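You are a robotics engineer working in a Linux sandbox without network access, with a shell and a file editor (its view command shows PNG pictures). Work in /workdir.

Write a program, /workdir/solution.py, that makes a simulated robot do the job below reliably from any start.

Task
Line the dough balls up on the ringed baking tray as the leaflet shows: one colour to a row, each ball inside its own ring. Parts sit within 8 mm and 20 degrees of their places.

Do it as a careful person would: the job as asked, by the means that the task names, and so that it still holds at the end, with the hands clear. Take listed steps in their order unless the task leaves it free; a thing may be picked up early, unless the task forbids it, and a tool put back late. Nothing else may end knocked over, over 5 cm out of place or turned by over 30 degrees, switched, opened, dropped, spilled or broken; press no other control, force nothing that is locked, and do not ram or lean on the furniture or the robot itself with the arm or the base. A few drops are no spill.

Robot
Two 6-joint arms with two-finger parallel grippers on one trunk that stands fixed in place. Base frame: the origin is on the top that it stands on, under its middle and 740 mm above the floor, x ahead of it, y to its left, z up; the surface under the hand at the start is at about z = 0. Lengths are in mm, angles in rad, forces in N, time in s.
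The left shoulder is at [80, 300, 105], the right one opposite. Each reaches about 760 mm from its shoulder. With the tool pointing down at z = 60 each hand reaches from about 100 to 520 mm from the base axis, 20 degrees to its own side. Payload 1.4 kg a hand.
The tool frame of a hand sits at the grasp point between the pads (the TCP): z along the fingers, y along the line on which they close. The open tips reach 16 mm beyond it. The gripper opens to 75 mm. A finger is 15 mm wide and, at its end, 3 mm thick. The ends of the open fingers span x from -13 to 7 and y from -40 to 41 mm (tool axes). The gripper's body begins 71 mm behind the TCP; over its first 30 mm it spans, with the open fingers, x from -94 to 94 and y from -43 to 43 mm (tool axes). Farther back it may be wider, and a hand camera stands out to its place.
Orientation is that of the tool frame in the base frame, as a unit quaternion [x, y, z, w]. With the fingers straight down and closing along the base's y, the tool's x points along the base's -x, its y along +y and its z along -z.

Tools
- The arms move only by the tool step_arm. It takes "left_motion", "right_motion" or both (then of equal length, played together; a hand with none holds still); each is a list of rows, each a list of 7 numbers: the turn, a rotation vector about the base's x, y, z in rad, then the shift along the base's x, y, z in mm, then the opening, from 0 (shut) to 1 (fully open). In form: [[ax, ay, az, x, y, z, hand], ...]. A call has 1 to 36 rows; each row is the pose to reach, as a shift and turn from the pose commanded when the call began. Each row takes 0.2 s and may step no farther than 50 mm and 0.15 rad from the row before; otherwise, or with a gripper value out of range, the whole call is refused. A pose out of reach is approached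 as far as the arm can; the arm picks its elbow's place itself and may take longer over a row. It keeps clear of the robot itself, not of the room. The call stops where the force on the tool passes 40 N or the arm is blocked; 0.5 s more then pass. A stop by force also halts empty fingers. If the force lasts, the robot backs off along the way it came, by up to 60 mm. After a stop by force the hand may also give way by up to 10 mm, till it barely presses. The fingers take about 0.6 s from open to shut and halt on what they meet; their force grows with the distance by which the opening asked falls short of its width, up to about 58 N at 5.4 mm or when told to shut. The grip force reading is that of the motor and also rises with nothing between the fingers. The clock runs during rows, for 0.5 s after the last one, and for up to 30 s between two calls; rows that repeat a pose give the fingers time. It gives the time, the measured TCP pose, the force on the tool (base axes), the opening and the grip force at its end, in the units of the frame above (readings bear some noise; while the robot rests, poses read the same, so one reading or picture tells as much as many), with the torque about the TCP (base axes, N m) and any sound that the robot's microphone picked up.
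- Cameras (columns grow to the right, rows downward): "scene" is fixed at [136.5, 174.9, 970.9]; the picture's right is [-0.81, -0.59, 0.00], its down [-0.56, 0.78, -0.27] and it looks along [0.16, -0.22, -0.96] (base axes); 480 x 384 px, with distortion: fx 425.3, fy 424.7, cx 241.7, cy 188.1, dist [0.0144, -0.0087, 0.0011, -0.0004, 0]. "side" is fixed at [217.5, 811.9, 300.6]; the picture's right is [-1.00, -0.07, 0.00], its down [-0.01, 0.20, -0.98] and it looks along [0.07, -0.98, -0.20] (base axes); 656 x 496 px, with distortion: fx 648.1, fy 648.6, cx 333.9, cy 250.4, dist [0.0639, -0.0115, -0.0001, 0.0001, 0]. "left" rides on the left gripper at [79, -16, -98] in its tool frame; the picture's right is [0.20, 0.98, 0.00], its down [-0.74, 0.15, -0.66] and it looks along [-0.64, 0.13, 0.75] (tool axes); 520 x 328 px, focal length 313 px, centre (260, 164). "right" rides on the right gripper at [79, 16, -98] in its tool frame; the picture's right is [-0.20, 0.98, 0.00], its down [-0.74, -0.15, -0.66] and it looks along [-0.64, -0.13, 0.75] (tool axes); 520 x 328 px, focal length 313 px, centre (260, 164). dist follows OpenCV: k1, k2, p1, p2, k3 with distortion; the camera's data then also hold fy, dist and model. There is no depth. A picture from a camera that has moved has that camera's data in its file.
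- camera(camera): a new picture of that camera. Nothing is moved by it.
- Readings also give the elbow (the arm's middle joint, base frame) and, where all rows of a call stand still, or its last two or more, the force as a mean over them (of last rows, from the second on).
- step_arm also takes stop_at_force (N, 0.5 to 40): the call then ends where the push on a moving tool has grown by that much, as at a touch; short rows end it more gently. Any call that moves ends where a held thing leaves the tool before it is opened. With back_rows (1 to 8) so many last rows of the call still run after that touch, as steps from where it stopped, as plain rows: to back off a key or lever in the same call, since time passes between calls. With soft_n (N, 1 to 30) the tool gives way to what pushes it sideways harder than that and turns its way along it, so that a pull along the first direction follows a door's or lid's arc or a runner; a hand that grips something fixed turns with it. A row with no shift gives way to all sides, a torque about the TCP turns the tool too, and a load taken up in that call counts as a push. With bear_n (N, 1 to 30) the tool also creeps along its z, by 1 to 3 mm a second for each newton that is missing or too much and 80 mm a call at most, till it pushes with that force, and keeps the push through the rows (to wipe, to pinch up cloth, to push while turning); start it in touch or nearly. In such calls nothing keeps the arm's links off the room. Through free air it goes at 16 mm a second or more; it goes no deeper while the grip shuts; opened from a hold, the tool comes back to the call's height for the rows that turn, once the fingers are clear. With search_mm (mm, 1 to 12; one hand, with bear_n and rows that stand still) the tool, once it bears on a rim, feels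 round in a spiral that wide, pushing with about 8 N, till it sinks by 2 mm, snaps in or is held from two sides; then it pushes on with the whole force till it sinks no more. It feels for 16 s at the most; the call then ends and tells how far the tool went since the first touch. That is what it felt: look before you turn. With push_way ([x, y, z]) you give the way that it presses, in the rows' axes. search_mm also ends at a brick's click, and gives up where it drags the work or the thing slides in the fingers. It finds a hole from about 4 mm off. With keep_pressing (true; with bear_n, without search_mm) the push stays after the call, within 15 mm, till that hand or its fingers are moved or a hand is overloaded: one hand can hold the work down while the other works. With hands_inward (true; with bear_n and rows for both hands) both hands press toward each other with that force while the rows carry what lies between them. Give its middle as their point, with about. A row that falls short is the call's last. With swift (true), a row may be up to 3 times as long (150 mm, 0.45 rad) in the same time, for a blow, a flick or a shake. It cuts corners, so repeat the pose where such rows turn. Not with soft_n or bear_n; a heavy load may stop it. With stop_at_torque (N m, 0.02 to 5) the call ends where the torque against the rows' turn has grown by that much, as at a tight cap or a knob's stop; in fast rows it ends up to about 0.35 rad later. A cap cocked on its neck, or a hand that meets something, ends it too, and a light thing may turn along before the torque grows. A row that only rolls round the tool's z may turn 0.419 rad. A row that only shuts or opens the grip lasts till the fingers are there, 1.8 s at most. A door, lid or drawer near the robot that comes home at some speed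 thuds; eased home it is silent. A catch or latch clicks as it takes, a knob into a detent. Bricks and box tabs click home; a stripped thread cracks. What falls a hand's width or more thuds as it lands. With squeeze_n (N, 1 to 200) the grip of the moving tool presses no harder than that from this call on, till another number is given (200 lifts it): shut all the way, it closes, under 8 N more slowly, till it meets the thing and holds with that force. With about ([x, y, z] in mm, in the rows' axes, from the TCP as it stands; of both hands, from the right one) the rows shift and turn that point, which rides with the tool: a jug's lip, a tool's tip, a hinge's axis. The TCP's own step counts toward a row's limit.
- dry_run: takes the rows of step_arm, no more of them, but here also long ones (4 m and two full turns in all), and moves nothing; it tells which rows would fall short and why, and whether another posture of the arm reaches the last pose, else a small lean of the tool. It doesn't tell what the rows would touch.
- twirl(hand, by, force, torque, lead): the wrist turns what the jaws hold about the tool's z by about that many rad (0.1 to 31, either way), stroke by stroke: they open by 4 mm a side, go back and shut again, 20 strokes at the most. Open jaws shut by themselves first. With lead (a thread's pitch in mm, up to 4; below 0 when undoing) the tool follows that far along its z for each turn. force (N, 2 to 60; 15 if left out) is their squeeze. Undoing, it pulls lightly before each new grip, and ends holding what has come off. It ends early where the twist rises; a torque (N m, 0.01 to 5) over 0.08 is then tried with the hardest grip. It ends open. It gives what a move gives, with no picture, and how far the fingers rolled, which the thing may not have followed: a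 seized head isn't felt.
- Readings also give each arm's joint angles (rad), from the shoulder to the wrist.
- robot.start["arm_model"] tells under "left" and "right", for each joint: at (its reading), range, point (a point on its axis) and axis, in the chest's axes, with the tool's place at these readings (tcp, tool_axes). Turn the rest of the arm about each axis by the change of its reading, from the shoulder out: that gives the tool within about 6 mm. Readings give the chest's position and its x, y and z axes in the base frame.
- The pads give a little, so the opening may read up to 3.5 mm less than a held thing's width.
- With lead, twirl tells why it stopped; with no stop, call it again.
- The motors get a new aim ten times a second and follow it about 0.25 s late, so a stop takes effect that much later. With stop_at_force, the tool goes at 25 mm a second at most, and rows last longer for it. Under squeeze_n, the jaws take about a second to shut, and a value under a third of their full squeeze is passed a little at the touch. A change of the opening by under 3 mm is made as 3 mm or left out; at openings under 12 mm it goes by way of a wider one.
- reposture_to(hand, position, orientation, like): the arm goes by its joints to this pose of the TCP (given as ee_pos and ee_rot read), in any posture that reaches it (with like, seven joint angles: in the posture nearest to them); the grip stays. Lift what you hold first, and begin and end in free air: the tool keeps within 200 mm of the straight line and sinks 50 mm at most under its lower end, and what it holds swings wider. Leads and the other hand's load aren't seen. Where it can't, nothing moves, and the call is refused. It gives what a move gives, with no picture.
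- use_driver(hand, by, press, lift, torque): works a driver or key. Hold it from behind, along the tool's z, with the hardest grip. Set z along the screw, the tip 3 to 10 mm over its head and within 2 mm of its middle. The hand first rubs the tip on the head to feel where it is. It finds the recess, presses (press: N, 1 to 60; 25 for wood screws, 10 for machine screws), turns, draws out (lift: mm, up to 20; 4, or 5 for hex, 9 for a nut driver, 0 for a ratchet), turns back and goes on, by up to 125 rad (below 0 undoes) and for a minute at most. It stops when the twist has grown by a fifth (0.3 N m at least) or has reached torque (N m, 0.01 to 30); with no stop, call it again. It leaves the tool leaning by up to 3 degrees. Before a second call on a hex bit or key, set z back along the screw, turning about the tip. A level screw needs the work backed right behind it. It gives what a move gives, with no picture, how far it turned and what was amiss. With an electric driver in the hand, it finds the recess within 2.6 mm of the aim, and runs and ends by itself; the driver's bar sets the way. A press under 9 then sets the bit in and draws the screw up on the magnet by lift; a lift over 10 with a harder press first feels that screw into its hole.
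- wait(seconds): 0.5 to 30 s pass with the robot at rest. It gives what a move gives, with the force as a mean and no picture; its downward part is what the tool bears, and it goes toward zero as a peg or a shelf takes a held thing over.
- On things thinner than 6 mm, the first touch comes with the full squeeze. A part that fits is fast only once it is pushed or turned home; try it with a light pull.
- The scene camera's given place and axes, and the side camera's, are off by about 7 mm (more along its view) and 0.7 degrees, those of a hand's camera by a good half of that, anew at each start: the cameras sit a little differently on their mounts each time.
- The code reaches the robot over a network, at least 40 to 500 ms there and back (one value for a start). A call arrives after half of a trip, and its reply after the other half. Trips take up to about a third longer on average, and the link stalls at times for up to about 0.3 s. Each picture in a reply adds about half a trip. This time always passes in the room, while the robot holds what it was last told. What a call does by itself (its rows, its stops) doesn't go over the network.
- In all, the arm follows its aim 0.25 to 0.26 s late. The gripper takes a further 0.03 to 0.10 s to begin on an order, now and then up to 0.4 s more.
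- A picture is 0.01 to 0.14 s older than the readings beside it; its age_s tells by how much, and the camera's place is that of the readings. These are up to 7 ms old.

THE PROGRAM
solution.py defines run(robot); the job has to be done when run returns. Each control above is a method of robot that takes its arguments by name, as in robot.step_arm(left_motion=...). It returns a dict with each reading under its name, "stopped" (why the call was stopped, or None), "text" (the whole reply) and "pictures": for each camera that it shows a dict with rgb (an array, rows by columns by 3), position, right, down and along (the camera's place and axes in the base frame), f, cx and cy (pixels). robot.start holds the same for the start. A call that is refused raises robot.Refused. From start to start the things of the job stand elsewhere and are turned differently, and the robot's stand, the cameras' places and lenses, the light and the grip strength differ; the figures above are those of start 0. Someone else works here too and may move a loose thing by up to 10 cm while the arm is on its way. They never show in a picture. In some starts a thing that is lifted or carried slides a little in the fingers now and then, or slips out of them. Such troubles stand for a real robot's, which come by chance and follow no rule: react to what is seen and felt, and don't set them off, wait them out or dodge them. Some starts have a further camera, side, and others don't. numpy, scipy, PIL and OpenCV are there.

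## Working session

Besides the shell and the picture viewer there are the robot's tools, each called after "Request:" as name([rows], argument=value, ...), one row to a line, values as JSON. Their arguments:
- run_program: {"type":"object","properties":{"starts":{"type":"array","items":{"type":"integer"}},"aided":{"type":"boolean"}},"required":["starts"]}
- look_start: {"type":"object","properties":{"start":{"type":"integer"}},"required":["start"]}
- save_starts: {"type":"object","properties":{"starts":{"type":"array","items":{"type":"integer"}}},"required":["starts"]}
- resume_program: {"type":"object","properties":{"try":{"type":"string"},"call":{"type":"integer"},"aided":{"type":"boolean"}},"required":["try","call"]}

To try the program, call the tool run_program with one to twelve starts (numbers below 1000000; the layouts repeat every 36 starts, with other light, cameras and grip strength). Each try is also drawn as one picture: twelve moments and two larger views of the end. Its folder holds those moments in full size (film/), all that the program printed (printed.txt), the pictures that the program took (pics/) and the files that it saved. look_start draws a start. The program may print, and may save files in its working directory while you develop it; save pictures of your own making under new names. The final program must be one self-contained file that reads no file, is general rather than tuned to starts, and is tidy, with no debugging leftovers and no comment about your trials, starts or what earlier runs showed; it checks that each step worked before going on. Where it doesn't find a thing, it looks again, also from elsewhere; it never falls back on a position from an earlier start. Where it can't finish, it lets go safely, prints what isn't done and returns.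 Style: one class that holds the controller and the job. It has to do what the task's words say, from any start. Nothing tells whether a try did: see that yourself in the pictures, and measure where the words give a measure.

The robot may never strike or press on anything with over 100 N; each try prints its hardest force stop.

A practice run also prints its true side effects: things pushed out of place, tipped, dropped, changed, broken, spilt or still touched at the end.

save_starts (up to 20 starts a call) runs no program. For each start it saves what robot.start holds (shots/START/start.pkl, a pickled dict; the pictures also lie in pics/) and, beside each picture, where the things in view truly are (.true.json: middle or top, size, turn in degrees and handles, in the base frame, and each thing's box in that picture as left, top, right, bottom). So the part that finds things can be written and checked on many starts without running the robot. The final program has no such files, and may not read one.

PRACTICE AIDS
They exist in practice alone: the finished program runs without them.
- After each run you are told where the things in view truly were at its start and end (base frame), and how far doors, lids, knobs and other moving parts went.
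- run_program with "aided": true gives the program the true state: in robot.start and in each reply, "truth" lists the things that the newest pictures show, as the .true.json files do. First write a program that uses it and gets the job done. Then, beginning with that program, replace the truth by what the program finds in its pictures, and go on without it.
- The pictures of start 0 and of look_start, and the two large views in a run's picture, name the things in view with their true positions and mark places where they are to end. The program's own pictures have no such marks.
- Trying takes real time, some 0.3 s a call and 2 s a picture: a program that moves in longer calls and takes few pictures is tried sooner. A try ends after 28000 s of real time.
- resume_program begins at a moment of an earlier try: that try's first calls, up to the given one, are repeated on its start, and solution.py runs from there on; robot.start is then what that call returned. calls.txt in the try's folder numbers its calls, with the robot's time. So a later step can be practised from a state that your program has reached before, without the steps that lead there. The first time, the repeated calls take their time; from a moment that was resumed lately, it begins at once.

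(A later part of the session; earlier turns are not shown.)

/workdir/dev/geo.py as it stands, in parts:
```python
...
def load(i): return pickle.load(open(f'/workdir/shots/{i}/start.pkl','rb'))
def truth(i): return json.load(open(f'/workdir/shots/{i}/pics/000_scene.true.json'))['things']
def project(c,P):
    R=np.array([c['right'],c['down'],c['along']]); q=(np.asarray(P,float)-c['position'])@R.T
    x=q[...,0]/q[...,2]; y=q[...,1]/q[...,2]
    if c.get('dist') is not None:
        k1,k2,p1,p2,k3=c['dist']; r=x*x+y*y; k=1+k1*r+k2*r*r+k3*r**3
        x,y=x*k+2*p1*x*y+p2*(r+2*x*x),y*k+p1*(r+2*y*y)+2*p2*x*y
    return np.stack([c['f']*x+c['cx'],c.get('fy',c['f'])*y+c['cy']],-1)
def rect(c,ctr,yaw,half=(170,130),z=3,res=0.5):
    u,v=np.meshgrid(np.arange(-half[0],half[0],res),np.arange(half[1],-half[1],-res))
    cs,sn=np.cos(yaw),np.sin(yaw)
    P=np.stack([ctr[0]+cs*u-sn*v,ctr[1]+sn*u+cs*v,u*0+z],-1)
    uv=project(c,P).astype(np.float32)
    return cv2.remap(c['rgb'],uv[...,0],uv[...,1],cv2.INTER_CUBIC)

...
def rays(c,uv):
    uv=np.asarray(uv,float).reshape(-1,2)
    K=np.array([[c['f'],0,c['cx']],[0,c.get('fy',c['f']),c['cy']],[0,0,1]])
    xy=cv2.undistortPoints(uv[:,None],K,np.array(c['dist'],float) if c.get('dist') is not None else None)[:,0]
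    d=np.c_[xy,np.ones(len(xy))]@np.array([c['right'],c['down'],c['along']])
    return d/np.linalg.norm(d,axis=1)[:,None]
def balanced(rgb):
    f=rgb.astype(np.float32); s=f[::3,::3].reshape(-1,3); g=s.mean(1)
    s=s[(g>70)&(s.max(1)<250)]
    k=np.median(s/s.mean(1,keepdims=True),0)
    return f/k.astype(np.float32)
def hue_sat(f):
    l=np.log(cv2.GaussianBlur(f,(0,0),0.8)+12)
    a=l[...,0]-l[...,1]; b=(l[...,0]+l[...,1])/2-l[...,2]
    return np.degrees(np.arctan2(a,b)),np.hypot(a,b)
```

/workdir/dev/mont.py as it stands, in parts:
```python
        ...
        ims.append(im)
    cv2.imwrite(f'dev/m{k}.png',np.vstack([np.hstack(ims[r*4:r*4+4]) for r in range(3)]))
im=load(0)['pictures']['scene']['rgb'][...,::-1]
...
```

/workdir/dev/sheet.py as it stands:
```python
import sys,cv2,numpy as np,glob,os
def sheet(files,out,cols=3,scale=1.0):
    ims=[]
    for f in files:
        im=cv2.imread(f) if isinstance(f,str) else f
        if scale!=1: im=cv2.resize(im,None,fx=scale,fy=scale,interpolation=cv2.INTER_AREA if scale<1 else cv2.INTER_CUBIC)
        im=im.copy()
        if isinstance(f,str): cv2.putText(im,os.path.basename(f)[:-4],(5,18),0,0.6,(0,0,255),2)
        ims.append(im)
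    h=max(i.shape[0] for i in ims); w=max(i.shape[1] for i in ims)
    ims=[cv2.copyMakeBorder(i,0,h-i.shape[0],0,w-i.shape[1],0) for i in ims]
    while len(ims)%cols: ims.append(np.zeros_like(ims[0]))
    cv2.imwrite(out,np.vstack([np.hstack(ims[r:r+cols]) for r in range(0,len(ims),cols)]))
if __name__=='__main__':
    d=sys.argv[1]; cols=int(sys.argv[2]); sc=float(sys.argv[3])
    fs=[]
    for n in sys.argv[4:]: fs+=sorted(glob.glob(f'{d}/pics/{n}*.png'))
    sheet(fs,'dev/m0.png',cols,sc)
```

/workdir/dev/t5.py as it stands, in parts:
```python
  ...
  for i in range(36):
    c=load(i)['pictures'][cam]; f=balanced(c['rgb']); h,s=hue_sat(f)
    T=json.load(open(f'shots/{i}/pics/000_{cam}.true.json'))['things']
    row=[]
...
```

```bash
cd /workdir; cat > dev/t6.py <<'E'
import sys; sys.path.insert(0,'dev')
from geo import *
from sheet import sheet
def corrected(i,cam='scene'):
    c=dict(load(i)['pictures'][cam]); T=json.load(open(f'shots/{i}/pics/000_{cam}.true.json'))['things']
    B=[t for t in T if 'ball' in t['name'] and 'box' in t]
    if len(B)<4: return c
    P=np.array([t['centre'] for t in B]); uv=np.array([[(t['box'][0]+t['box'][2])/2-.5,(t['box'][1]+t['box'][3])/2-.5] for t in B])
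    R0=np.array([c['right'],c['down'],c['along']]); p0=c['position'].copy()
    def st(x):
        c['right'],c['down'],c['along']=R0@Rot.from_rotvec(x[:3]).as_matrix().T; c['position']=p0+x[3:]
    def res(x): st(x); return np.r_[(project(c,P)-uv).ravel()/.5,x[:3]/.008,x[3:]/5]
    st(least_squares(res,np.zeros(6),loss='soft_l1').x); return c
if __name__=='__main__':
  for k in range(2):
    ims=[]
    for i in range(k*18,k*18+18):
        c=corrected(i); T=truth(i); B=np.array([t['centre'] for t in T[1:]])
        y=(T[0]['centre'][1]+B[:,1].mean())/2
        im=rect(c,(400,y),-np.pi/2,half=(450,330),z=0,res=2)[...,::-1].copy()
        for x in range(100,700,100): cv2.line(im,(0,int((730-x)/2)),(8,int((730-x)/2)),(0,0,255),1)
        cv2.putText(im,str(i),(15,25),0,0.8,(0,0,255),2); ims.append(im)
    sheet(ims,f'dev/m{k}.png',4)
E
python3 dev/t6.py
```

```text
(no output)
```

View /workdir/dev/m0.png

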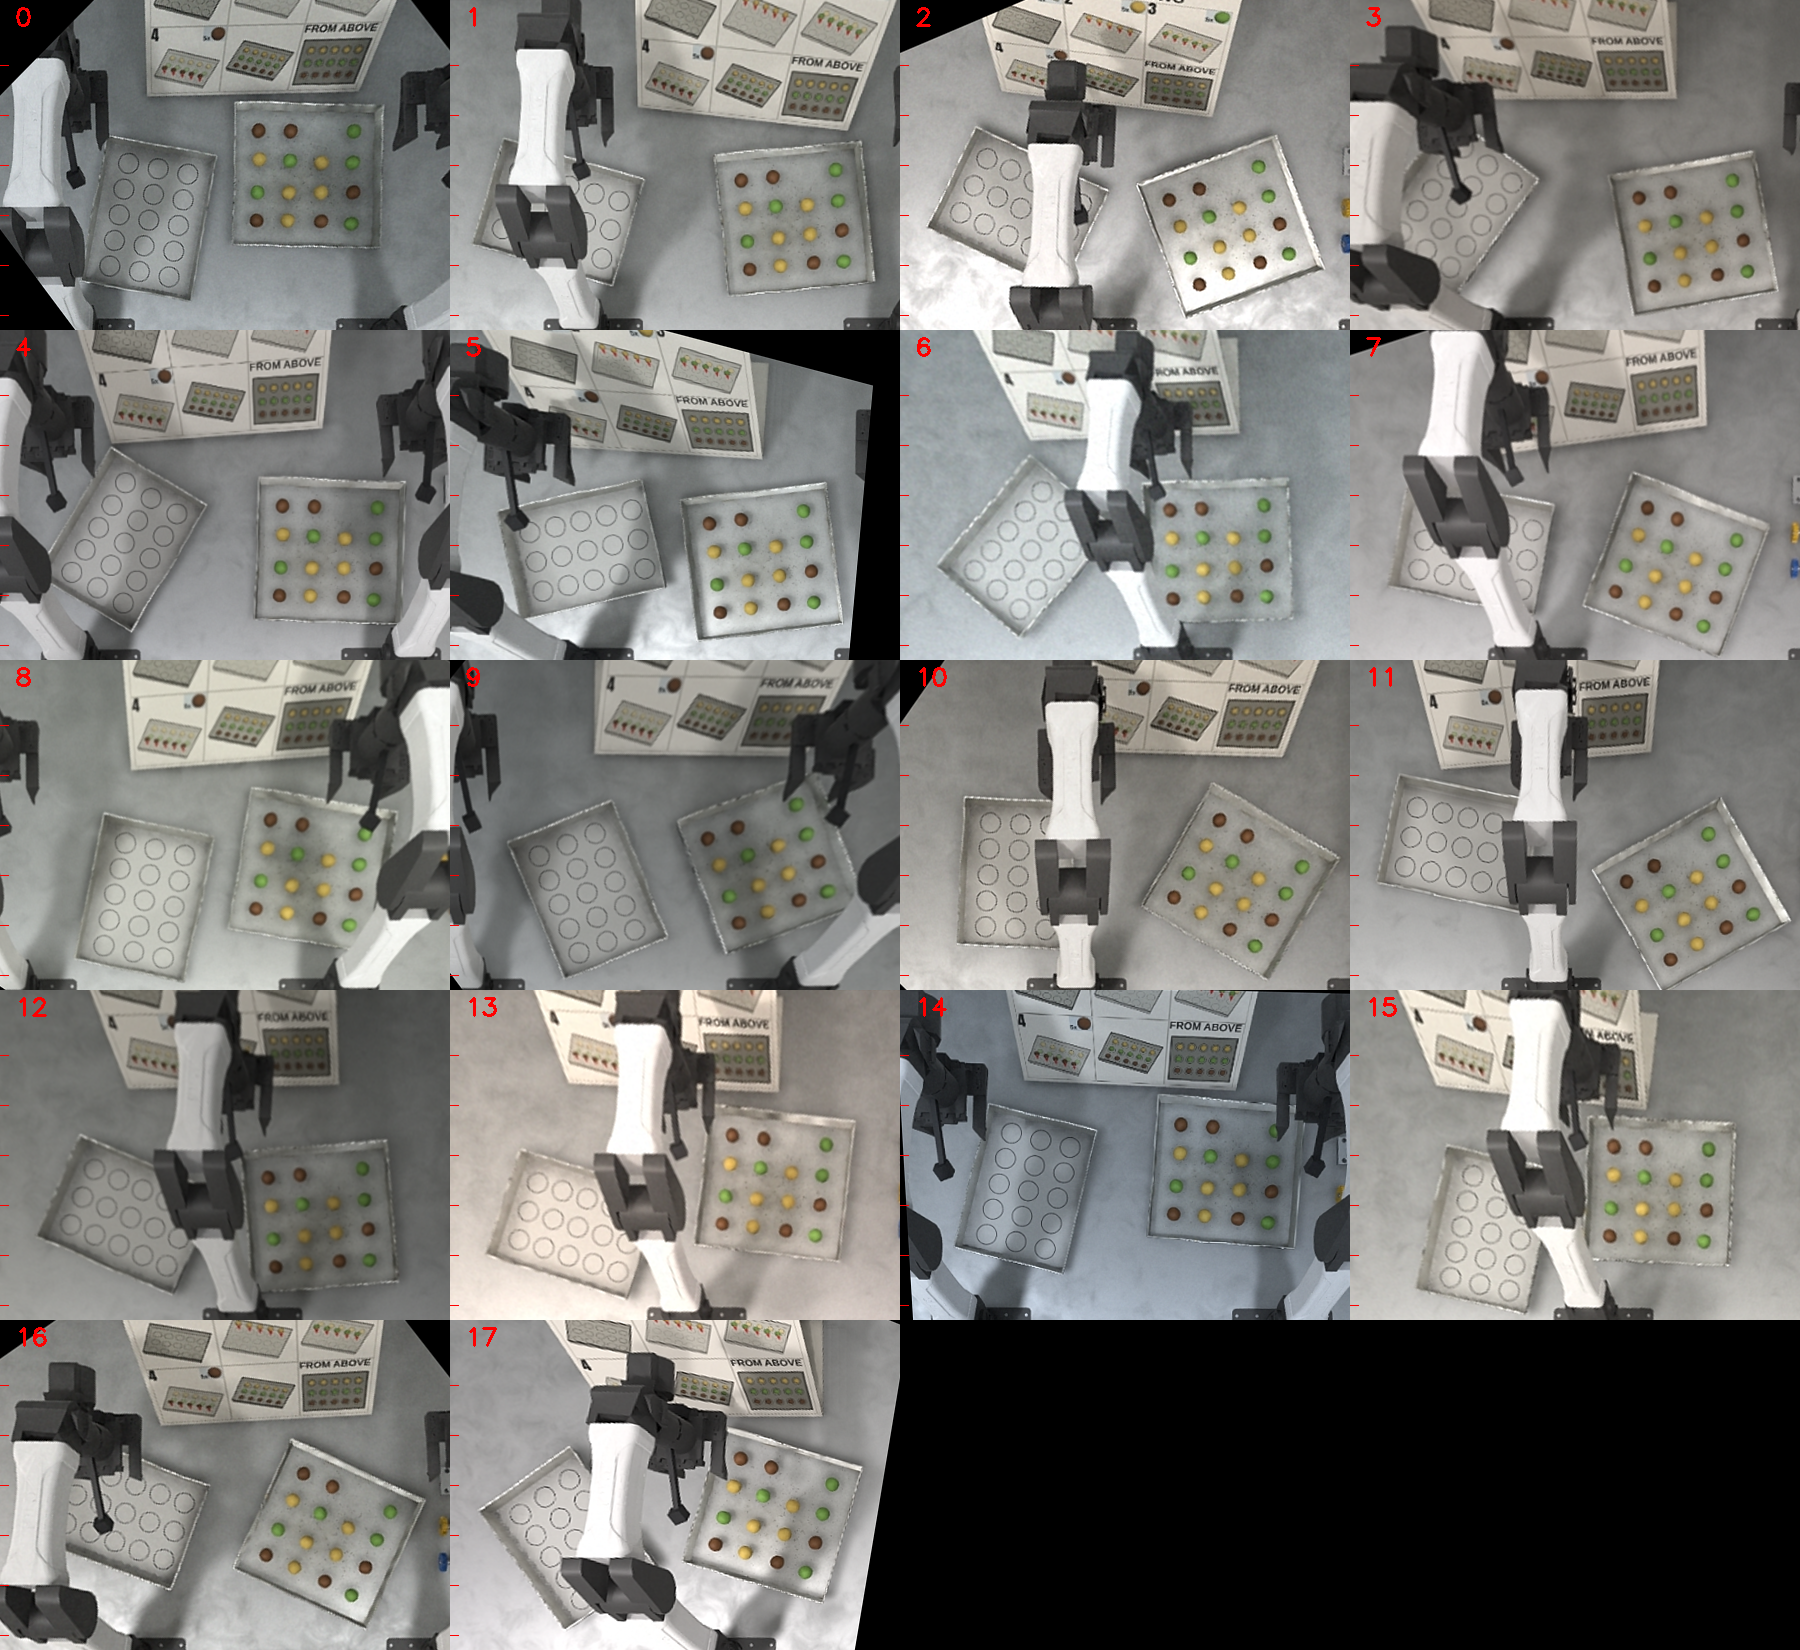

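```bash
cd /workdir; cat >> dev/geo.py <<'E'

HUES={'green':-29,'yellow':13,'brown':35}
def blobs(f,minarea):
    h,s=hue_sat(f); out=[]
    for name,(lo,hi) in {'green':(-50,-10),'yellow':(0,23),'brown':(25,50)}.items():
        m=((s>0.27)&(h>lo)&(h<hi)).astype(np.uint8)
        m=cv2.morphologyEx(m,cv2.MORPH_OPEN,np.ones((3,3),np.uint8))
        n,l,st,ce=cv2.connectedComponentsWithStats(m)
        for k in range(1,n):
            if st[k,4]>=minarea: out.append((name,l==k,ce[k]))
    return out
def sphere(c,f,name,mask,mode=0):
    H,W=mask.shape
    col=np.median(f[mask],0); ch=col-col.mean(); ch/=np.linalg.norm(ch)
    C=cv2.GaussianBlur(f@ch.astype(np.float32),(0,0),0.7)
    ys,xs=np.nonzero(mask); ctr=np.array([xs.mean(),ys.mean()]); r0=np.sqrt(len(xs)/np.pi)
    a=np.arange(72)*2*np.pi/72; d=np.c_[np.cos(a),np.sin(a)]
    t=np.arange(0,r0*2+8,0.25); uv=ctr+t[None,:,None]*d[:,None]
    m=map_coordinates(mask.astype(np.float32),[uv[...,1],uv[...,0]],order=1)
    last=len(t)-1-(m[:,::-1]>0.5).argmax(1)
    s=np.arange(-5,5.01,0.25)
    uv=ctr+(t[last][:,None]+s)[...,None]*d[:,None]
    ok=((uv>0)&(uv<[W-1,H-1])).all((1,2))
    v=map_coordinates(C,[uv[...,1],uv[...,0]],order=1)
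    g=-np.gradient(v,axis=1); w=np.clip(g-0.5*g.max(1,keepdims=True),0,None)
    off=(w*s).sum(1)/(w.sum(1)+1e-9)
    pts=(ctr+(t[last]+off)[:,None]*d)[ok]
    if len(pts)<20: return None
    S=np.array([1,1,13.5/12.6]); D=rays(c,pts)*S; D/=np.linalg.norm(D,axis=1)[:,None]
    keep=np.ones(len(D),bool)
    for it in range(6):
        x=np.linalg.lstsq(D[keep],np.ones(keep.sum()),rcond=None)[0]
        al=np.arccos(min(1,1/np.linalg.norm(x))); u=x/np.linalg.norm(x)
        e=(np.arccos(np.clip(D@u,-1,1))-al)*c['f']
        keep=np.abs(e)<max(0.8,2*np.median(np.abs(e)))
    return c['position']+u/S*13.5/np.sin(al),keep.sum(),e[keep].std(),al*c['f'],pts,e
E
cat > dev/t7.py <<'E'
import sys; sys.path.insert(0,'dev')
from geo import *
from sheet import sheet
ims=[]
for run in ('004','005'):
  L=pickle.load(open(f'runs/{run}_start4/log.pkl','rb'))
  for tag,r in L:
    if 'left_ee_pos' in r: last=r
    if last['t']>153: break
    if tag!='cam left': continue
    c=r['pictures']['left']; f=balanced(c['rgb'])
    T=np.array([t['centre'] for t in r['truth'] if 'ball' in t['name']]).reshape(-1,3); T[:,2]=15.6
    M=[(n,sphere(c,f,n,m)) for n,m,_ in blobs(f,150)]
    M=[(n,m) for n,m in M if m and m[1]>55 and m[2]<0.6 and abs(m[0][2]-15)<30]
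    if len(M)<4 or last['left_grip_width']<30 or last['left_ee_pos'][1]>0: continue
    P=np.array([m[0] for n,m in M]); Q=T[np.linalg.norm(P[:,None,:2]-T[None,:,:2],axis=2).argmin(1)]
    U=P-c['position']; rg=np.linalg.norm(U,axis=1); U/=rg[:,None]
    def res(x):
        V=(Q-c['position']-x[3:])@Rot.from_rotvec(x[:3]).as_matrix(); return np.cross(V,U).ravel()
    o=least_squares(res,np.zeros(6),loss='soft_l1'); x=o.x
    tr=np.linalg.norm(Q-c['position']-x[3:],axis=1)
    p=np.array(last['left_ee_pos']); e=Rot.from_rotvec(x[:3]).apply(p-c['position'])+c['position']+x[3:]-p
    print(p,'rot',np.degrees(x[:3]).round(1),'tcp',e.round(1),'rms %.2f'%o.fun.std(),' '.join(f'{n[0]}{a:.0f}:{(a/b-1)*100:+.1f}' for (n,m),a,b in zip(M,rg,tr)))
E
python3 dev/t7.py
```

```text
[254.7 -81.   89.1] rot [-1.1 -1.8  0.5] tcp [-5.1 -6.6  4.6] rms 0.20 g197:+2.1 g250:+2.0 g308:+3.2 g369:+5.0 y212:+1.4 y285:+2.3 b261:+3.3 b270:+4.7
[250.9 -74.9  52.1] rot [-0.6 -1.8  0.4] tcp [-5.  -6.   3.9] rms 0.18 g163:+1.3 g224:+1.1 g284:+1.8 y183:+1.4 y265:+2.4 b237:+3.3
[251.9 -75.7  22.1] rot [-0.7 -2.2  0.4] tcp [-5.8 -6.1  4.7] rms 0.10 g142:+3.8 g206:+0.6 y162:+1.8 b124:+2.4 b218:+2.3
[197.3 -78.   71.4] rot [-1.1 -1.5  0.4] tcp [-5.4 -6.7  4.2] rms 0.20 g204:+2.1 y248:+2.9 y230:+2.0 y277:+4.0 b180:+3.1 b299:+5.6 b332:+5.7
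[198.4 -78.9  40.1] rot [-1.1 -2.   0.6] tcp [-6.4 -6.9  3.2] rms 0.16 y228:+2.7 y256:+3.4 b156:+6.7 b278:+4.1 b322:+8.1
[254.1 -82.5  72.7] rot [-1.  -2.2  0.5] tcp [-5.5 -6.6  4.5] rms 0.22 g179:+1.9 g235:+1.6 g293:+2.6 y196:+1.4 y214:+2.7 y273:+2.5 b245:+3.0 b256:+4.0
[252.7 -77.7  36.4] rot [-0.7 -1.9  0.1] tcp [-5.3 -5.8  3.7] rms 0.13 g150:+2.1 g215:+2.2 y170:+1.3 y251:+0.7 b222:+1.5
[ 197.1 -139.2   71.3] rot [-0.3 -1.1  0.2] tcp [-5.2 -4.4  7.7] rms 0.13 g252:+2.9 y176:-1.0 y198:-0.2 b245:+1.7
[320.2 -85.9  73.4] rot [-1.4 -1.2  0.5] tcp [-4.1 -3.5  5.5] rms 0.24 g213:+3.8 g313:+4.1 y180:+0.9 y231:+1.5 y271:+1.0 b213:+2.9 b245:+4.0 b304:+3.2
[317.3 -83.4  35.8] rot [-0.8 -1.6  0.6] tcp [-3.8 -3.   4.6] rms 0.29 g293:+3.9 y147:+1.0 y204:+1.0 b144:+1.3 b184:+2.1 b220:+4.6
[317.9 -85.1  20.1] rot [-0.8 -1.5  0.5] tcp [-3.5 -2.3  7.3] rms 0.15 g285:+3.2 y134:+0.3 y194:-0.2 b130:+0.0 b173:+1.3
[ 262.  -126.    73.1] rot [-1.2 -1.1  0.4] tcp [-4.4 -4.1  4.9] rms 0.33 g173:+2.1 g184:+1.2 g271:+3.4 y186:+0.0 y199:+1.1 y220:+1.4 b197:+2.9 b245:+2.4
[ 250.8 -137.    35.2] rot [-1.1 -0.7  0.2] tcp [-3.5 -3.7  3.1] rms 0.29 g145:+2.0 g235:+3.0 y145:+0.6 y163:+2.5 y183:+1.9 b159:+2.5 b207:+1.9
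[ 256.6 -142.1   21.2] rot [-1.1 -1.5  0.5] tcp [-2.5 -3.2  5.4] rms 0.29 g123:+1.2 g137:+0.9 g235:+3.0 y138:+1.0 y181:+2.1 b154:+3.4 b204:+1.6
```

```bash
cd /workdir; cat > dev/t8.py <<'E'
import sys; sys.path.insert(0,'dev')
from geo import *
from t6 import corrected
from sheet import sheet
ims=[]
for i in [0,4,5,8,9,14,18,19,24,25,26,27,30,35]:
    c=corrected(i); t=truth(i)[0]
    R=Rot.from_euler('z',t['yaw'],degrees=True).as_matrix()
    im=rect(c,t['centre'],np.radians(t['yaw']),z=28,res=0.4).astype(np.float32)
    ims.append(im/np.median(im,(0,1))*130)
m=np.median(ims,0).clip(0,255).astype(np.uint8)[...,::-1]
a=load(6)['pictures']['left']['rgb'][...,::-1][170:328,130:400]
b=load(1)['pictures']['side']['rgb'][...,::-1][80:310,380:656]
d=load(20)['pictures']['left']['rgb'][...,::-1][130:328,130:400]
sheet([m,cv2.resize(a,None,fx=3.1,fy=3.1,interpolation=cv2.INTER_CUBIC),cv2.resize(b,None,fx=3,fy=3,interpolation=cv2.INTER_CUBIC),cv2.resize(d,None,fx=3.1,fy=3.1,interpolation=cv2.INTER_CUBIC)],'dev/m0.png',2)
E
python3 dev/t8.py
```

```text
(no output)
```

View /workdir/dev/m0.png

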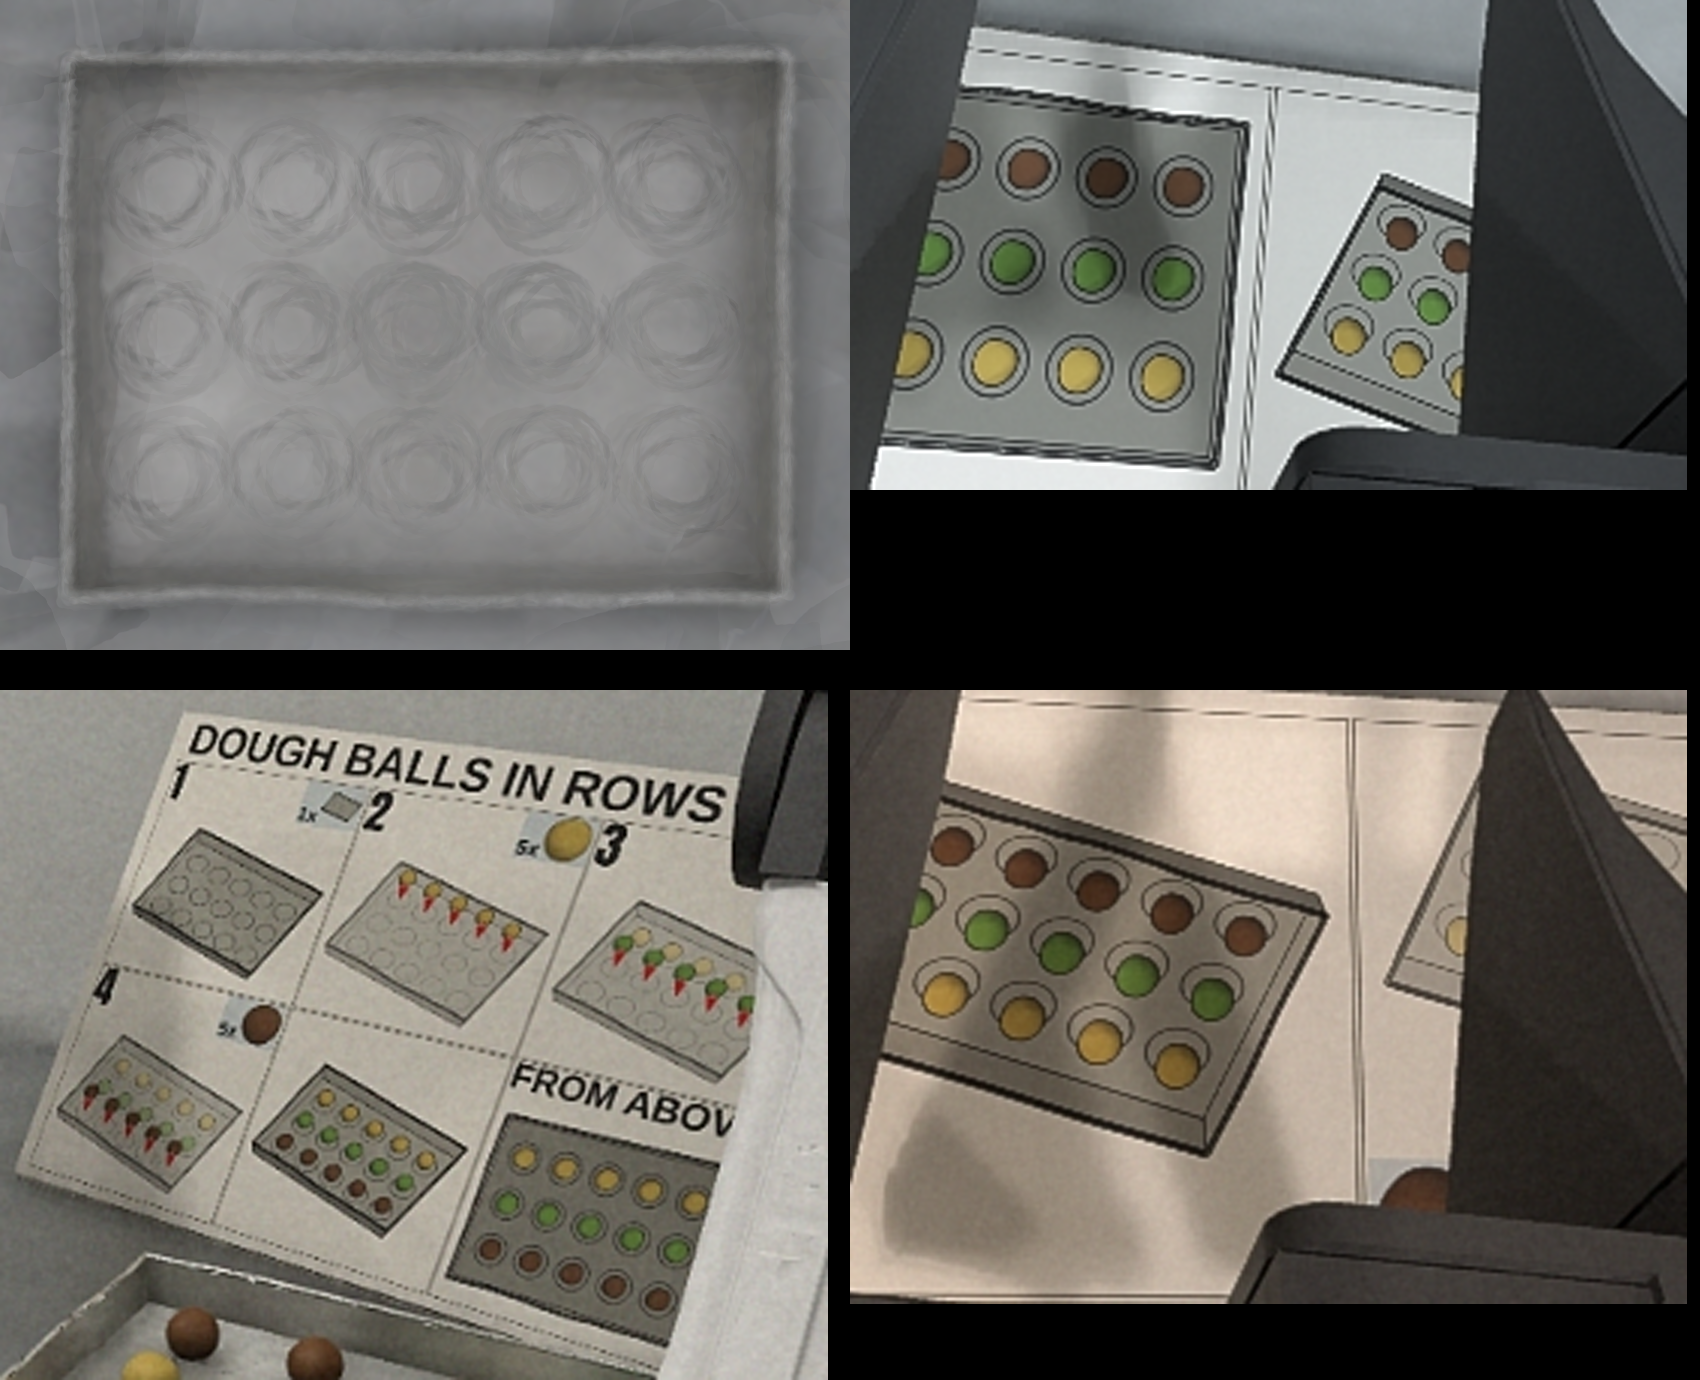

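```bash
cd /workdir; cat > dev/t9.py <<'E'
import sys,re; sys.path.insert(0,'dev')
from geo import *
M=load(4)['arm_model']['left']; J=[0,1,3,4,5,6]
def fk(q):
    R=np.eye(3); t=np.zeros(3); cols=[]
    for j in J:
        a=R@M['axis'][j]; o=R@M['point'][j]+t; cols.append((a,o))
        S=Rot.from_rotvec(a*(q[j]-M['at'][j])).as_matrix(); R=S@R; t=S@(t-o)+o
    p=R@M['tcp']+t
    return p+[0,0,105.1],R@np.array(M['tool_axes']).T,np.array([np.r_[np.cross(a,p-o),a] for a,o in cols]).T
def ori(p,tilt=0,roll=0):
    az=np.arctan2(p[1]-300,p[0]-60)
    return Rot.from_euler('z',az)*Rot.from_euler('y',-np.radians(tilt))*Rot.from_quat([0,1,0,0])*Rot.from_euler('z',np.radians(roll))
np.set_printoptions(suppress=True,linewidth=200)
s=load(4); R0=Rot.from_quat(s['left_ee_rot'])
L=pickle.load(open(f'runs/004_start4/log.pkl','rb')); qp=np.array(s['left_joint angles'])
for tag,r in L:
    if not tag.startswith('go'): continue
    cp=np.array([float(x) for x in re.findall(r'-?[\d.]+',tag)]); q=np.array(r['left_joint angles'])
    p,R,Jm=fk(q)
    cR=ori([307,231]) if abs(cp[0]-310)<4 and cp[2]==35 else ori(cp)
    e=np.r_[cp-r['left_ee_pos'],(cR*Rot.from_quat(r['left_ee_rot']).inv()).as_rotvec()]
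    print(cp,'fk',(p-r['left_ee_pos']).round(1),'dq',((q-qp)[J]*1000).round(),'lag',(np.linalg.solve(Jm,e)*1000).round()); qp=q
E
python3 dev/t9.py; python3 - <<'E'
import pickle
L=pickle.load(open('/workdir/runs/005_start4/log.pkl','rb'))
for tag,r in L:
    if tag.startswith('go') and r['t']<145: print(tag,r['left_ee_pos'],r['left_contact_force'],r['left_grip_width'],r['t'])
for tag,r in L:
    if r.get('stopped') or 'short' in r['text']: print('==',[l for l in r['text'].split('\n') if not l.startswith(('left_','right_','chest','t:'))])
E
```

```text
[330. 240. 130.] fk [-0.  0.  0.] dq [ 211. -243.  324.  -57.    0.   -9.] lag [  1.  -6.   4. -14.   8.  -5.]
[330. 240.  80.] fk [-0.   0.5  0.2] dq [   2.    5.  182. -192.    2.    0.] lag [ -0.   2.   5. -18.   9.  -5.]
[307. 231.  50.] fk [0.5 0.  0.5] dq [  49.  -48.  181. -137.    0.   -1.] lag [  5.   3.   1. -13.   9.  -2.]
[307. 231.  35.] fk [ 0.  -0.4  0.5] dq [  4.  17.  37. -59.   2.   0.] lag [  2.   7.   3. -11.   6.  -1.]
[309. 231.  35.] fk [0.2 0.4 0.1] dq [-2.  7.  0. -2.  2.  0.] lag [  0.   6.  -2. -11.   5.  -5.]
[311. 231.  35.] fk [0.3 0.3 0.1] dq [ 0.  5. -7.  0.  0.  0.] lag [-1.  8. -4. -9.  5. -7.]
[313. 231.  35.] fk [0.6 0.3 0.3] dq [ -2.   9. -10.   0.   0.   0.] lag [-1.  6. -3. -8.  5. -9.]
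[311. 231.  35.] fk [ 0.3  0.3 -0. ] dq [2. 0. 1. 0. 0. 0.] lag [-1.  1.  3. -8.  5. -7.]
[309. 231.  35.] fk [0.1 0.2 0.2] dq [ 3. -3.  9. -1.  0.  0.] lag [-2. -5.  3. -8.  5. -4.]
[307. 231.  35.] fk [0.2 0.2 0.2] dq [ 2. -7.  7. -2.  0.  0.] lag [-2. -4.  5. -8.  5. -2.]
[307. 233.  35.] fk [0.6 0.1 0.5] dq [-5. -4.  5. -2.  0.  0.] lag [-3. -4.  2. -7.  5. -9.]
[307. 235.  35.] fk [-0.4  0.1 -0.1] dq [-4.  0.  4.  0.  0. -4.] lag [ -5.  -5.   2.  -7.   5. -11.]
[307. 237.  35.] fk [-0.2  0.2 -0.2] dq [-8. -3.  0.  0.  0. -7.] lag [ -4.  -2.   3.  -6.   5. -12.]
[307. 235.  35.] fk [ 0.1 -0.  -0.3] dq [ 5.  0.  2. -2.  0.  0.] lag [-2. -0. -0. -6.  5. -4.]
[307. 233.  35.] fk [ 0.1  0.1 -0. ] dq [5. 0. 0. 0. 0. 0.] lag [-1.  1. -3. -5.  5.  2.]
[307. 231.  35.] fk [-0.1  0.1 -0.1] dq [5. 0. 0. 0. 0. 0.] lag [ 0.  2. -5. -5.  5.  9.]
[307. 231.  90.] fk [ 0.3 -0.1  0.3] dq [  -1.  -55. -163.  208.   -2.    0.] lag [ 2.  4. -8.  5.  8.  9.]
[254. -80.  90.] fk [-0.  -0.   0.5] dq [  823.   740. -1098.   335.     0.    26.] lag [  5.  38. -69.  57.   7. -16.]
[254. -80.  55.] fk [ 0.2 -0.5  0.4] dq [   2.  -17.  185. -131.    0.   -5.] lag [  3.  15. -42.  12.   7. -13.]
[254. -80.  22.] fk [-0.   0.6 -0.2] dq [  -2.    0.  121. -124.    0.    0.] lag [  4.  16. -29.   6.   7. -12.]
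[254. -80.  22.] fk [0.3 0.2 0.1] dq [ 0. -2.  2. -5. -2. -2.] lag [  4.  18. -34.  12.   9. -11.]
[254. -80.  70.] fk [-0.5  0.1  0.6] dq [   4.    0. -173.  166.    0.   -1.] lag [  2.  26. -66.  44.  10. -10.]
[307. 231.  70.] fk [ 0.2  0.3 -0.1] dq [-838. -696. 1021. -311.    9.   -4.] lag [11. -4. -2. -2. -1. -7.]
[307. 231.  35.] fk [ 0.2 -0.2  0.1] dq [   0.   28.  101. -134.    0.   -3.] lag [13.  5. -2. -9.  1. -0.]
[307. 231.  20.] fk [-0.4  0.  -0.1] dq [  2.  21.  40. -59.   0.   0.] lag [12.  6. -3. -9.  1. -2.]
[307. 231.  20.] fk [0.1 0.3 0.1] dq [-2.  0.  4. -9.  0.  1.] lag [12.  6. -9.  1.  0. -2.]
[307. 231.  70.] fk [-0.2  0.2  0.2] dq [   0.  -60. -128.  178.    0.   -1.] lag [ 13.   4. -17.  22.   1.  -3.]
go [198. -77.  70.] [197.3, -78.0, 71.4] [-1.9, 4.5, -0.9] 45.0 3.9
go [198. -77.  40.] [196.1, -74.3, 43.4] [0.5, 0.1, 0.7] 45.0 5.3
go [199.9 -79.7  36.6] [197.7, -77.2, 38.9] [-1.9, 3.8, 0.6] 45.0 6.5
go [200.2 -79.5  37.7] [198.4, -78.9, 40.1] [-2.2, 4.2, -1.0] 45.0 7.6
go [198. -77.  19.] [195.3, -73.0, 21.9] [0.5, -2.2, 3.7] 45.0 9.1
go [200.7 -81.   16.1] [196.0, -73.5, 21.4] [-2.2, 5.0, 3.9] 45.0 10.3
go [202.7 -84.5  13.7] [196.2, -73.9, 21.2] [-1.1, 4.9, 6.5] 45.0 11.4
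go [202.7 -84.5  13.7] [195.2, -74.7, 20.9] [-2.5, 3.5, 7.9] 39.2 17.5
go [202.7 -84.5  13.7] [195.2, -74.7, 20.9] [-2.3, 4.0, 8.6] 39.2 18.7
go [202.7 -84.5  68.7] [200.5, -83.6, 66.5] [2.1, -4.7, -0.5] 24.0 20.7
go [427.  228.9  70. ] [429.0, 228.2, 69.9] [-4.8, 0.7, -1.3] 0.0 24.5
go [427.  228.9  19. ] [425.0, 229.2, 21.7] [0.3, -0.8, 1.6] 0.0 26.2
go [429.1 228.5  16.3] [426.2, 229.0, 18.4] [-5.0, 1.3, 2.9] 0.0 27.4
go [429.1 228.5  16.3] [425.5, 230.5, 19.3] [-0.1, 1.4, 1.5] 40.8 29.3
go [427.  228.9  70. ] [428.0, 230.0, 66.7] [0.2, 0.0, -1.5] 40.8 31.0
go [254. -80.  70.] [254.1, -82.5, 72.7] [-2.9, 5.1, -1.9] 44.8 34.7
go [254. -80.  40.] [251.2, -77.2, 39.9] [2.5, -5.1, 0.3] 44.8 36.2
go [256.8 -82.8  40.1] [256.0, -84.1, 41.7] [-2.9, 4.4, -1.9] 44.8 37.3
go [254.8 -78.7  38.4] [252.7, -77.7, 36.4] [2.8, -5.4, 0.3] 44.8 38.5
go [254. -80.  19.] [250.4, -76.2, 21.8] [2.1, -4.7, 5.9] 44.8 40.0
go [257.6 -83.8  16.2] [252.5, -77.4, 21.3] [-3.5, 5.6, 2.0] 44.8 41.1
go [259.1 -86.4  13.9] [252.5, -77.9, 20.8] [-2.3, 6.1, 6.5] 44.8 42.3
go [259.1 -86.4  13.9] [251.4, -80.0, 20.5] [-1.2, 0.5, 9.4] 27.6 48.4
go [259.1 -86.4  13.9] [251.4, -80.0, 20.5] [-1.2, 0.3, 8.9] 27.6 49.5
go [259.1 -86.4  68.9] [256.8, -89.7, 70.0] [-1.5, 2.6, 0.9] 14.4 51.3
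go [337.9 282.4  70. ] [336.2, 281.6, 70.4] [-1.2, -0.9, 0.5] 0.0 55.2
go [337.9 282.4  19. ] [335.8, 282.0, 20.8] [-0.3, 0.3, 0.9] 0.0 56.9
go [340.  282.9  17.2] [336.9, 281.8, 18.6] [-4.4, -0.1, 1.8] 0.0 58.0
go [341.  283.5  17.6] [337.5, 282.2, 18.5] [-3.6, -1.3, 0.2] 0.0 59.1
go [341.  283.5  17.6] [338.9, 284.3, 18.9] [-3.7, 0.7, 1.9] 40.8 60.6
go [337.9 282.4  70. ] [341.1, 283.6, 68.8] [-0.7, -0.3, -2.0] 40.8 62.4
go [ 197. -138.   70.] [197.1, -139.2, 71.3] [-2.2, 6.1, -1.4] 44.8 68.0
go [ 197. -138.   40.] [196.3, -136.1, 41.5] [1.4, -2.7, 1.0] 44.8 69.5
go [ 197.7 -139.9   38.5] [197.7, -139.3, 40.5] [-1.6, 5.9, 0.1] 44.8 70.7
go [ 197.  -138.6   38. ] [196.9, -137.7, 38.0] [0.9, -3.3, 1.3] 44.8 71.8
go [ 197. -138.   19.] [196.3, -132.4, 21.0] [-0.6, -2.9, 6.9] 44.8 73.3
go [ 197.7 -143.6   17. ] [196.8, -136.9, 20.7] [-1.5, 7.5, 3.2] 44.8 74.4
go [ 197.9 -144.7   15.3] [196.8, -137.1, 20.5] [-3.0, 6.4, 5.4] 44.8 75.6
go [ 197.9 -144.7   15.3] [196.8, -137.7, 20.9] [0.9, -1.6, 8.5] 25.2 78.3
go [ 197.9 -144.7   15.3] [196.8, -137.7, 20.8] [-0.2, -1.9, 8.4] 25.2 79.4
go [ 197.9 -144.7   70.3] [199.7, -146.4, 72.6] [0.5, -2.8, 0.5] 0.0 82.7
go [248.8 336.   70. ] [246.5, 336.2, 70.8] [-0.8, -0.1, 0.0] 0.0 88.8
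go [248.8 336.   19. ] [247.2, 334.3, 21.7] [0.6, 0.0, 1.5] 0.0 90.5
go [250.3 337.7  16.3] [249.4, 335.6, 19.3] [0.4, -1.6, 0.3] 0.0 91.6
go [250.3 337.7  16.3] [249.9, 335.6, 19.1] [1.3, -0.2, 1.5] 41.2 93.1
go [248.8 336.   70. ] [252.1, 334.3, 71.8] [-0.4, 0.6, -1.0] 41.2 94.8
go [318. -85.  70.] [320.2, -85.9, 73.4] [-3.3, 5.7, -1.7] 45.2 100.6
go [318. -85.  40.] [318.8, -82.1, 40.7] [1.7, -5.2, 0.8] 45.2 102.1
go [317.2 -87.9  39.3] [319.8, -88.5, 43.5] [-1.1, 4.8, -0.3] 45.2 103.2
go [315.4 -84.4  35.8] [317.3, -83.4, 35.8] [3.2, -5.7, 1.1] 45.2 104.4
go [318. -85.  19.] [319.0, -84.3, 23.3] [0.1, -0.5, 0.9] 45.2 105.9
go [317.  -85.7  14.7] [318.3, -85.2, 20.2] [-0.6, 1.9, 1.5] 45.2 107.0
go [316.7 -85.5  13.5] [317.9, -85.1, 20.1] [2.1, -4.0, 8.9] 45.0 108.2
go [316.7 -85.5  13.5] [316.4, -81.4, 19.8] [-0.7, -1.7, 5.8] 24.4 109.9
go [316.7 -85.5  13.5] [316.4, -81.3, 19.8] [1.4, -1.5, 6.4] 24.4 111.0
go [316.7 -85.5  68.5] [319.8, -88.2, 71.5] [-1.8, 4.8, -1.1] 24.4 112.7
go [396.1 177.4  70. ] [396.6, 179.6, 70.8] [3.7, -1.1, 0.0] 24.4 117.4
go [396.1 177.4  19. ] [397.0, 178.6, 23.8] [-0.3, 0.8, 1.2] 24.4 119.1
go [395.3 176.3  14.2] [396.8, 177.0, 19.7] [0.5, 0.6, 0.6] 24.4 120.2
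go [395.3 176.3  14.2] [396.7, 177.2, 19.4] [1.1, 0.0, 2.1] 41.2 121.7
go [396.1 177.4  70. ] [399.1, 177.3, 69.9] [0.2, -0.6, -1.2] 41.2 123.4
go [ 252. -141.   70.] [262.0, -126.0, 73.1] [-2.5, 5.4, -1.2] 45.2 128.3
go [ 252. -141.   40.] [260.9, -123.2, 38.8] [1.9, -5.9, 0.8] 45.2 129.8
go [ 243.1 -158.8   41.2] [254.2, -145.3, 44.3] [-2.1, 5.3, -1.0] 45.2 131.0
go [ 240.9 -154.5   36.9] [250.8, -137.0, 35.2] [2.8, -5.9, 0.9] 45.2 132.1
go [ 252. -141.   19.] [257.3, -119.7, 21.0] [-0.7, -5.2, 6.6] 45.4 133.6
go [ 246.7 -162.3   17. ] [257.8, -141.8, 21.0] [-0.7, 6.7, 2.8] 45.4 134.8
go [ 240.9 -161.5   15. ] [256.6, -142.1, 21.2] [2.3, -4.1, 10.3] 45.2 135.9
go [ 240.9 -161.5   15. ] [253.1, -136.1, 21.5] [0.0, -0.5, 2.6] 22.4 138.1
go [ 240.9 -161.5   15. ] [253.2, -135.9, 21.6] [-0.8, 1.3, 0.7] 22.4 139.3
go [ 240.9 -161.5   70. ] [253.9, -135.8, 47.0] [2.1, -6.5, 0.9] 22.4 140.8
== ["left joints allow a turn about the tool's z of: [0.698, 0.0]", 'stopped in row 3 (left hand): the held thing left the tool; the commanded pose is now the measured one']
== ['left hand out of reach, approached as far as the arm can: row 19 (row 19: joint 4 at its end (1 is at the shoulder); short by 18.0 mm and 0.105 rad)', "left joints allow a turn about the tool's z of: [0.698, 0.0]"]
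== ["left joints allow a turn about the tool's z of: [0.873, -0.349]", 'stopped in row 1 (left hand): the held thing left the tool; the commanded pose is now the measured one']
== ['left hand out of reach, approached as far as the arm can: row 2 (row 2: joint 4 at its end (1 is at the shoulder); short by 25.0 mm and 0.0 rad)', "left joints allow a turn about the tool's z of: [0.698, 0.0]"]
== ["left joints allow a turn about the tool's z of: [2.094, -2.269]", 'stops so far: 1, the hardest at 54 N', 'stopped in row 3 (left hand): the force on the tool passed its limit at 54 N (the readings are from after the stop); the commanded pose is now the measured one']
== ['left hand out of reach, approached as far as the arm can: row 18 (row 18: joint 4 at its end (1 is at the shoulder); short by 8.0 mm and 0.052 rad)', "left joints allow a turn about the tool's z of: [0.873, 0.0]", 'stops so far: 1, the hardest at 54 N']
== ['left hand out of reach, approached as far as the arm can: row 2 (row 2: joint 4 at its end (1 is at the shoulder); short by 22.0 mm and 0.0 rad)', "left joints allow a turn about the tool's z of: [0.873, 0.0]", 'stops so far: 1, the hardest at 54 N']
== ['left hand out of reach, approached as far as the arm can: row 1 (row 1: joint 4 at its end (1 is at the shoulder); short by 10.0 mm and 0.0 rad)', "left joints allow a turn about the tool's z of: [0.873, 0.0]", 'stops so far: 1, the hardest at 54 N']
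== ['left hand out of reach, approached as far as the arm can: row 2 (row 2: joint 4 at its end (1 is at the shoulder); short by 22.0 mm and 0.0 rad)', "left joints allow a turn about the tool's z of: [0.873, 0.0]", 'stops so far: 1, the hardest at 54 N']
== ['left hand out of reach, approached as far as the arm can: row 1 (row 1: joint 4 at its end (1 is at the shoulder); short by 20.0 mm and 0.0 rad)', "left joints allow a turn about the tool's z of: [0.873, 0.0]", 'stops so far: 1, the hardest at 54 N']
== ["left joints allow a turn about the tool's z of: [1.571, -2.618]", 'stops so far: 2, the hardest at 54 N', 'stopped in row 16 (left hand): the arm was blocked (hand on something outside); the commanded pose is now the measured one']
== ["left joints allow a turn about the tool's z of: [1.571, -2.618]", 'stops so far: 3, the hardest at 54 N', 'stopped in row 3 (left hand): the force on the tool passed its limit at 46 N (the readings are from after the stop); the commanded pose is now the measured one']
== ["left hand out of reach, approached as far as the arm can: row 5 (row 5: the arm would meet the robot's body; short by 6.0 mm and 0.0 rad)", "left joints allow a turn about the tool's z of: [1.745, 0.0]", 'stops so far: 3, the hardest at 54 N']
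== ["left hand out of reach, approached as far as the arm can: row 1 (row 1: the arm would meet the robot's body; short by 15.0 mm and 0.0 rad)", "left joints allow a turn about the tool's z of: [1.745, 0.0]", 'stops so far: 3, the hardest at 54 N']
== ["left hand out of reach, approached as far as the arm can: row 13 (row 13: the arm can't take that pose from this posture; short by 9.0 mm and 0.052 rad)", "left joints allow a turn about the tool's z of: [0.0, 0.0]", 'stops so far: 3, the hardest at 54 N']
== ['left hand out of reach, approached as far as the arm can: row 2 (row 2: the arm would meet the other arm; short by 10.0 mm and 0.0 rad)', "left joints allow a turn about the tool's z of: [0.0, 0.0]", 'stops so far: 3, the hardest at 54 N']
```

```bash
cd /workdir; cat > solution.py <<'E'
import numpy as np, pickle
from scipy.spatial.transform import Rotation as Rot
np.set_printoptions(suppress=True,linewidth=200)
def run(robot):
    LOG=[]
    cmd={'p':np.array(robot.start['left_ee_pos']),'R':Rot.from_quat(robot.start['left_ee_rot'])}
    def ori(p,tilt=0,roll=0):
        az=np.arctan2(p[1]-300,p[0]-60)-np.arcsin(44*np.sin(np.radians(roll))/np.hypot(p[1]-300,p[0]-60))
        return Rot.from_euler('z',az)*Rot.from_euler('y',-np.radians(tilt))*Rot.from_quat([0,1,0,0])*Rot.from_euler('z',np.radians(roll))
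    def go(p,R=None,step=30,hold=0):
        p=np.array(p,float)
        R=cmd['R'] if R is None else R
        d=p-cmd['p']; w=(R*cmd['R'].inv()).as_rotvec()
        n=int(max(1,np.ceil(np.linalg.norm(d)/step),np.ceil(np.linalg.norm(w)/0.12)))
        rows=[list(w*k/n)+list(d*k/n)+[0.6] for k in range(1,n+1)]
        rows+= [rows[-1]]*hold
        r=robot.step_arm(left_motion=[[float(x) for x in q] for q in rows])
        cmd['p']=p; cmd['R']=R
        show(r,d); return r
    def show(r,d):
        A=Rot.from_euler('z',-np.arctan2(cmd['p'][1]-300,cmd['p'][0]-60))
        LOG.append((cmd['p'],cmd['R'].as_quat(),r))
        print('  step',A.apply(d).round(1),'err',A.apply(r['left_ee_pos']-cmd['p']).round(1),'rot',np.degrees(A.apply((Rot.from_quat(r['left_ee_rot'])*cmd['R'].inv()).as_rotvec())).round(1),'F',A.apply(r['left_contact_force']).round(1),r['left_joint angles'],[l for l in r['text'].split('\n') if 'reach' in l or 'stopped' in l])
        if r['stopped']: raise SystemExit
    for rad,az,tilt,roll in ((300,-30,0,0),(420,-55,0,0),(420,-55,10,0),(470,-58,5,80),(510,-58,12,80),(170,-40,0,-80)):
        a=np.radians(az); u=np.array([np.cos(a),np.sin(a),0]); v=np.array([-u[1],u[0],0]); z=np.array([0,0,1.])
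        p=np.array([60,300,55.])+rad*u
        print('==',rad,az,tilt,roll)
        if rad<200: go([300,150,90],ori([300,150],0,0))
        go(p+25*z,ori(p,tilt,roll))
        show(robot.wait(seconds=1),np.zeros(3))
        go(p+10*z,step=10); go(p,step=10)
        show(robot.wait(seconds=1),np.zeros(3))
        for d in (2*u,2*u,-2*u,-2*u,-2*u,4*u,-4*u,2*v,2*v,-2*v,-2*v,-2*v,-2*z,-2*z,2*z,2*z): go(cmd['p']+d)
        go(p+25*z)
        go(p+4*u,step=8); go(p+25*z); go(p-4*u,step=8); go(p+25*z)
    pickle.dump(LOG,open('log.pkl','wb'))
E
```

```text
(no output)
```

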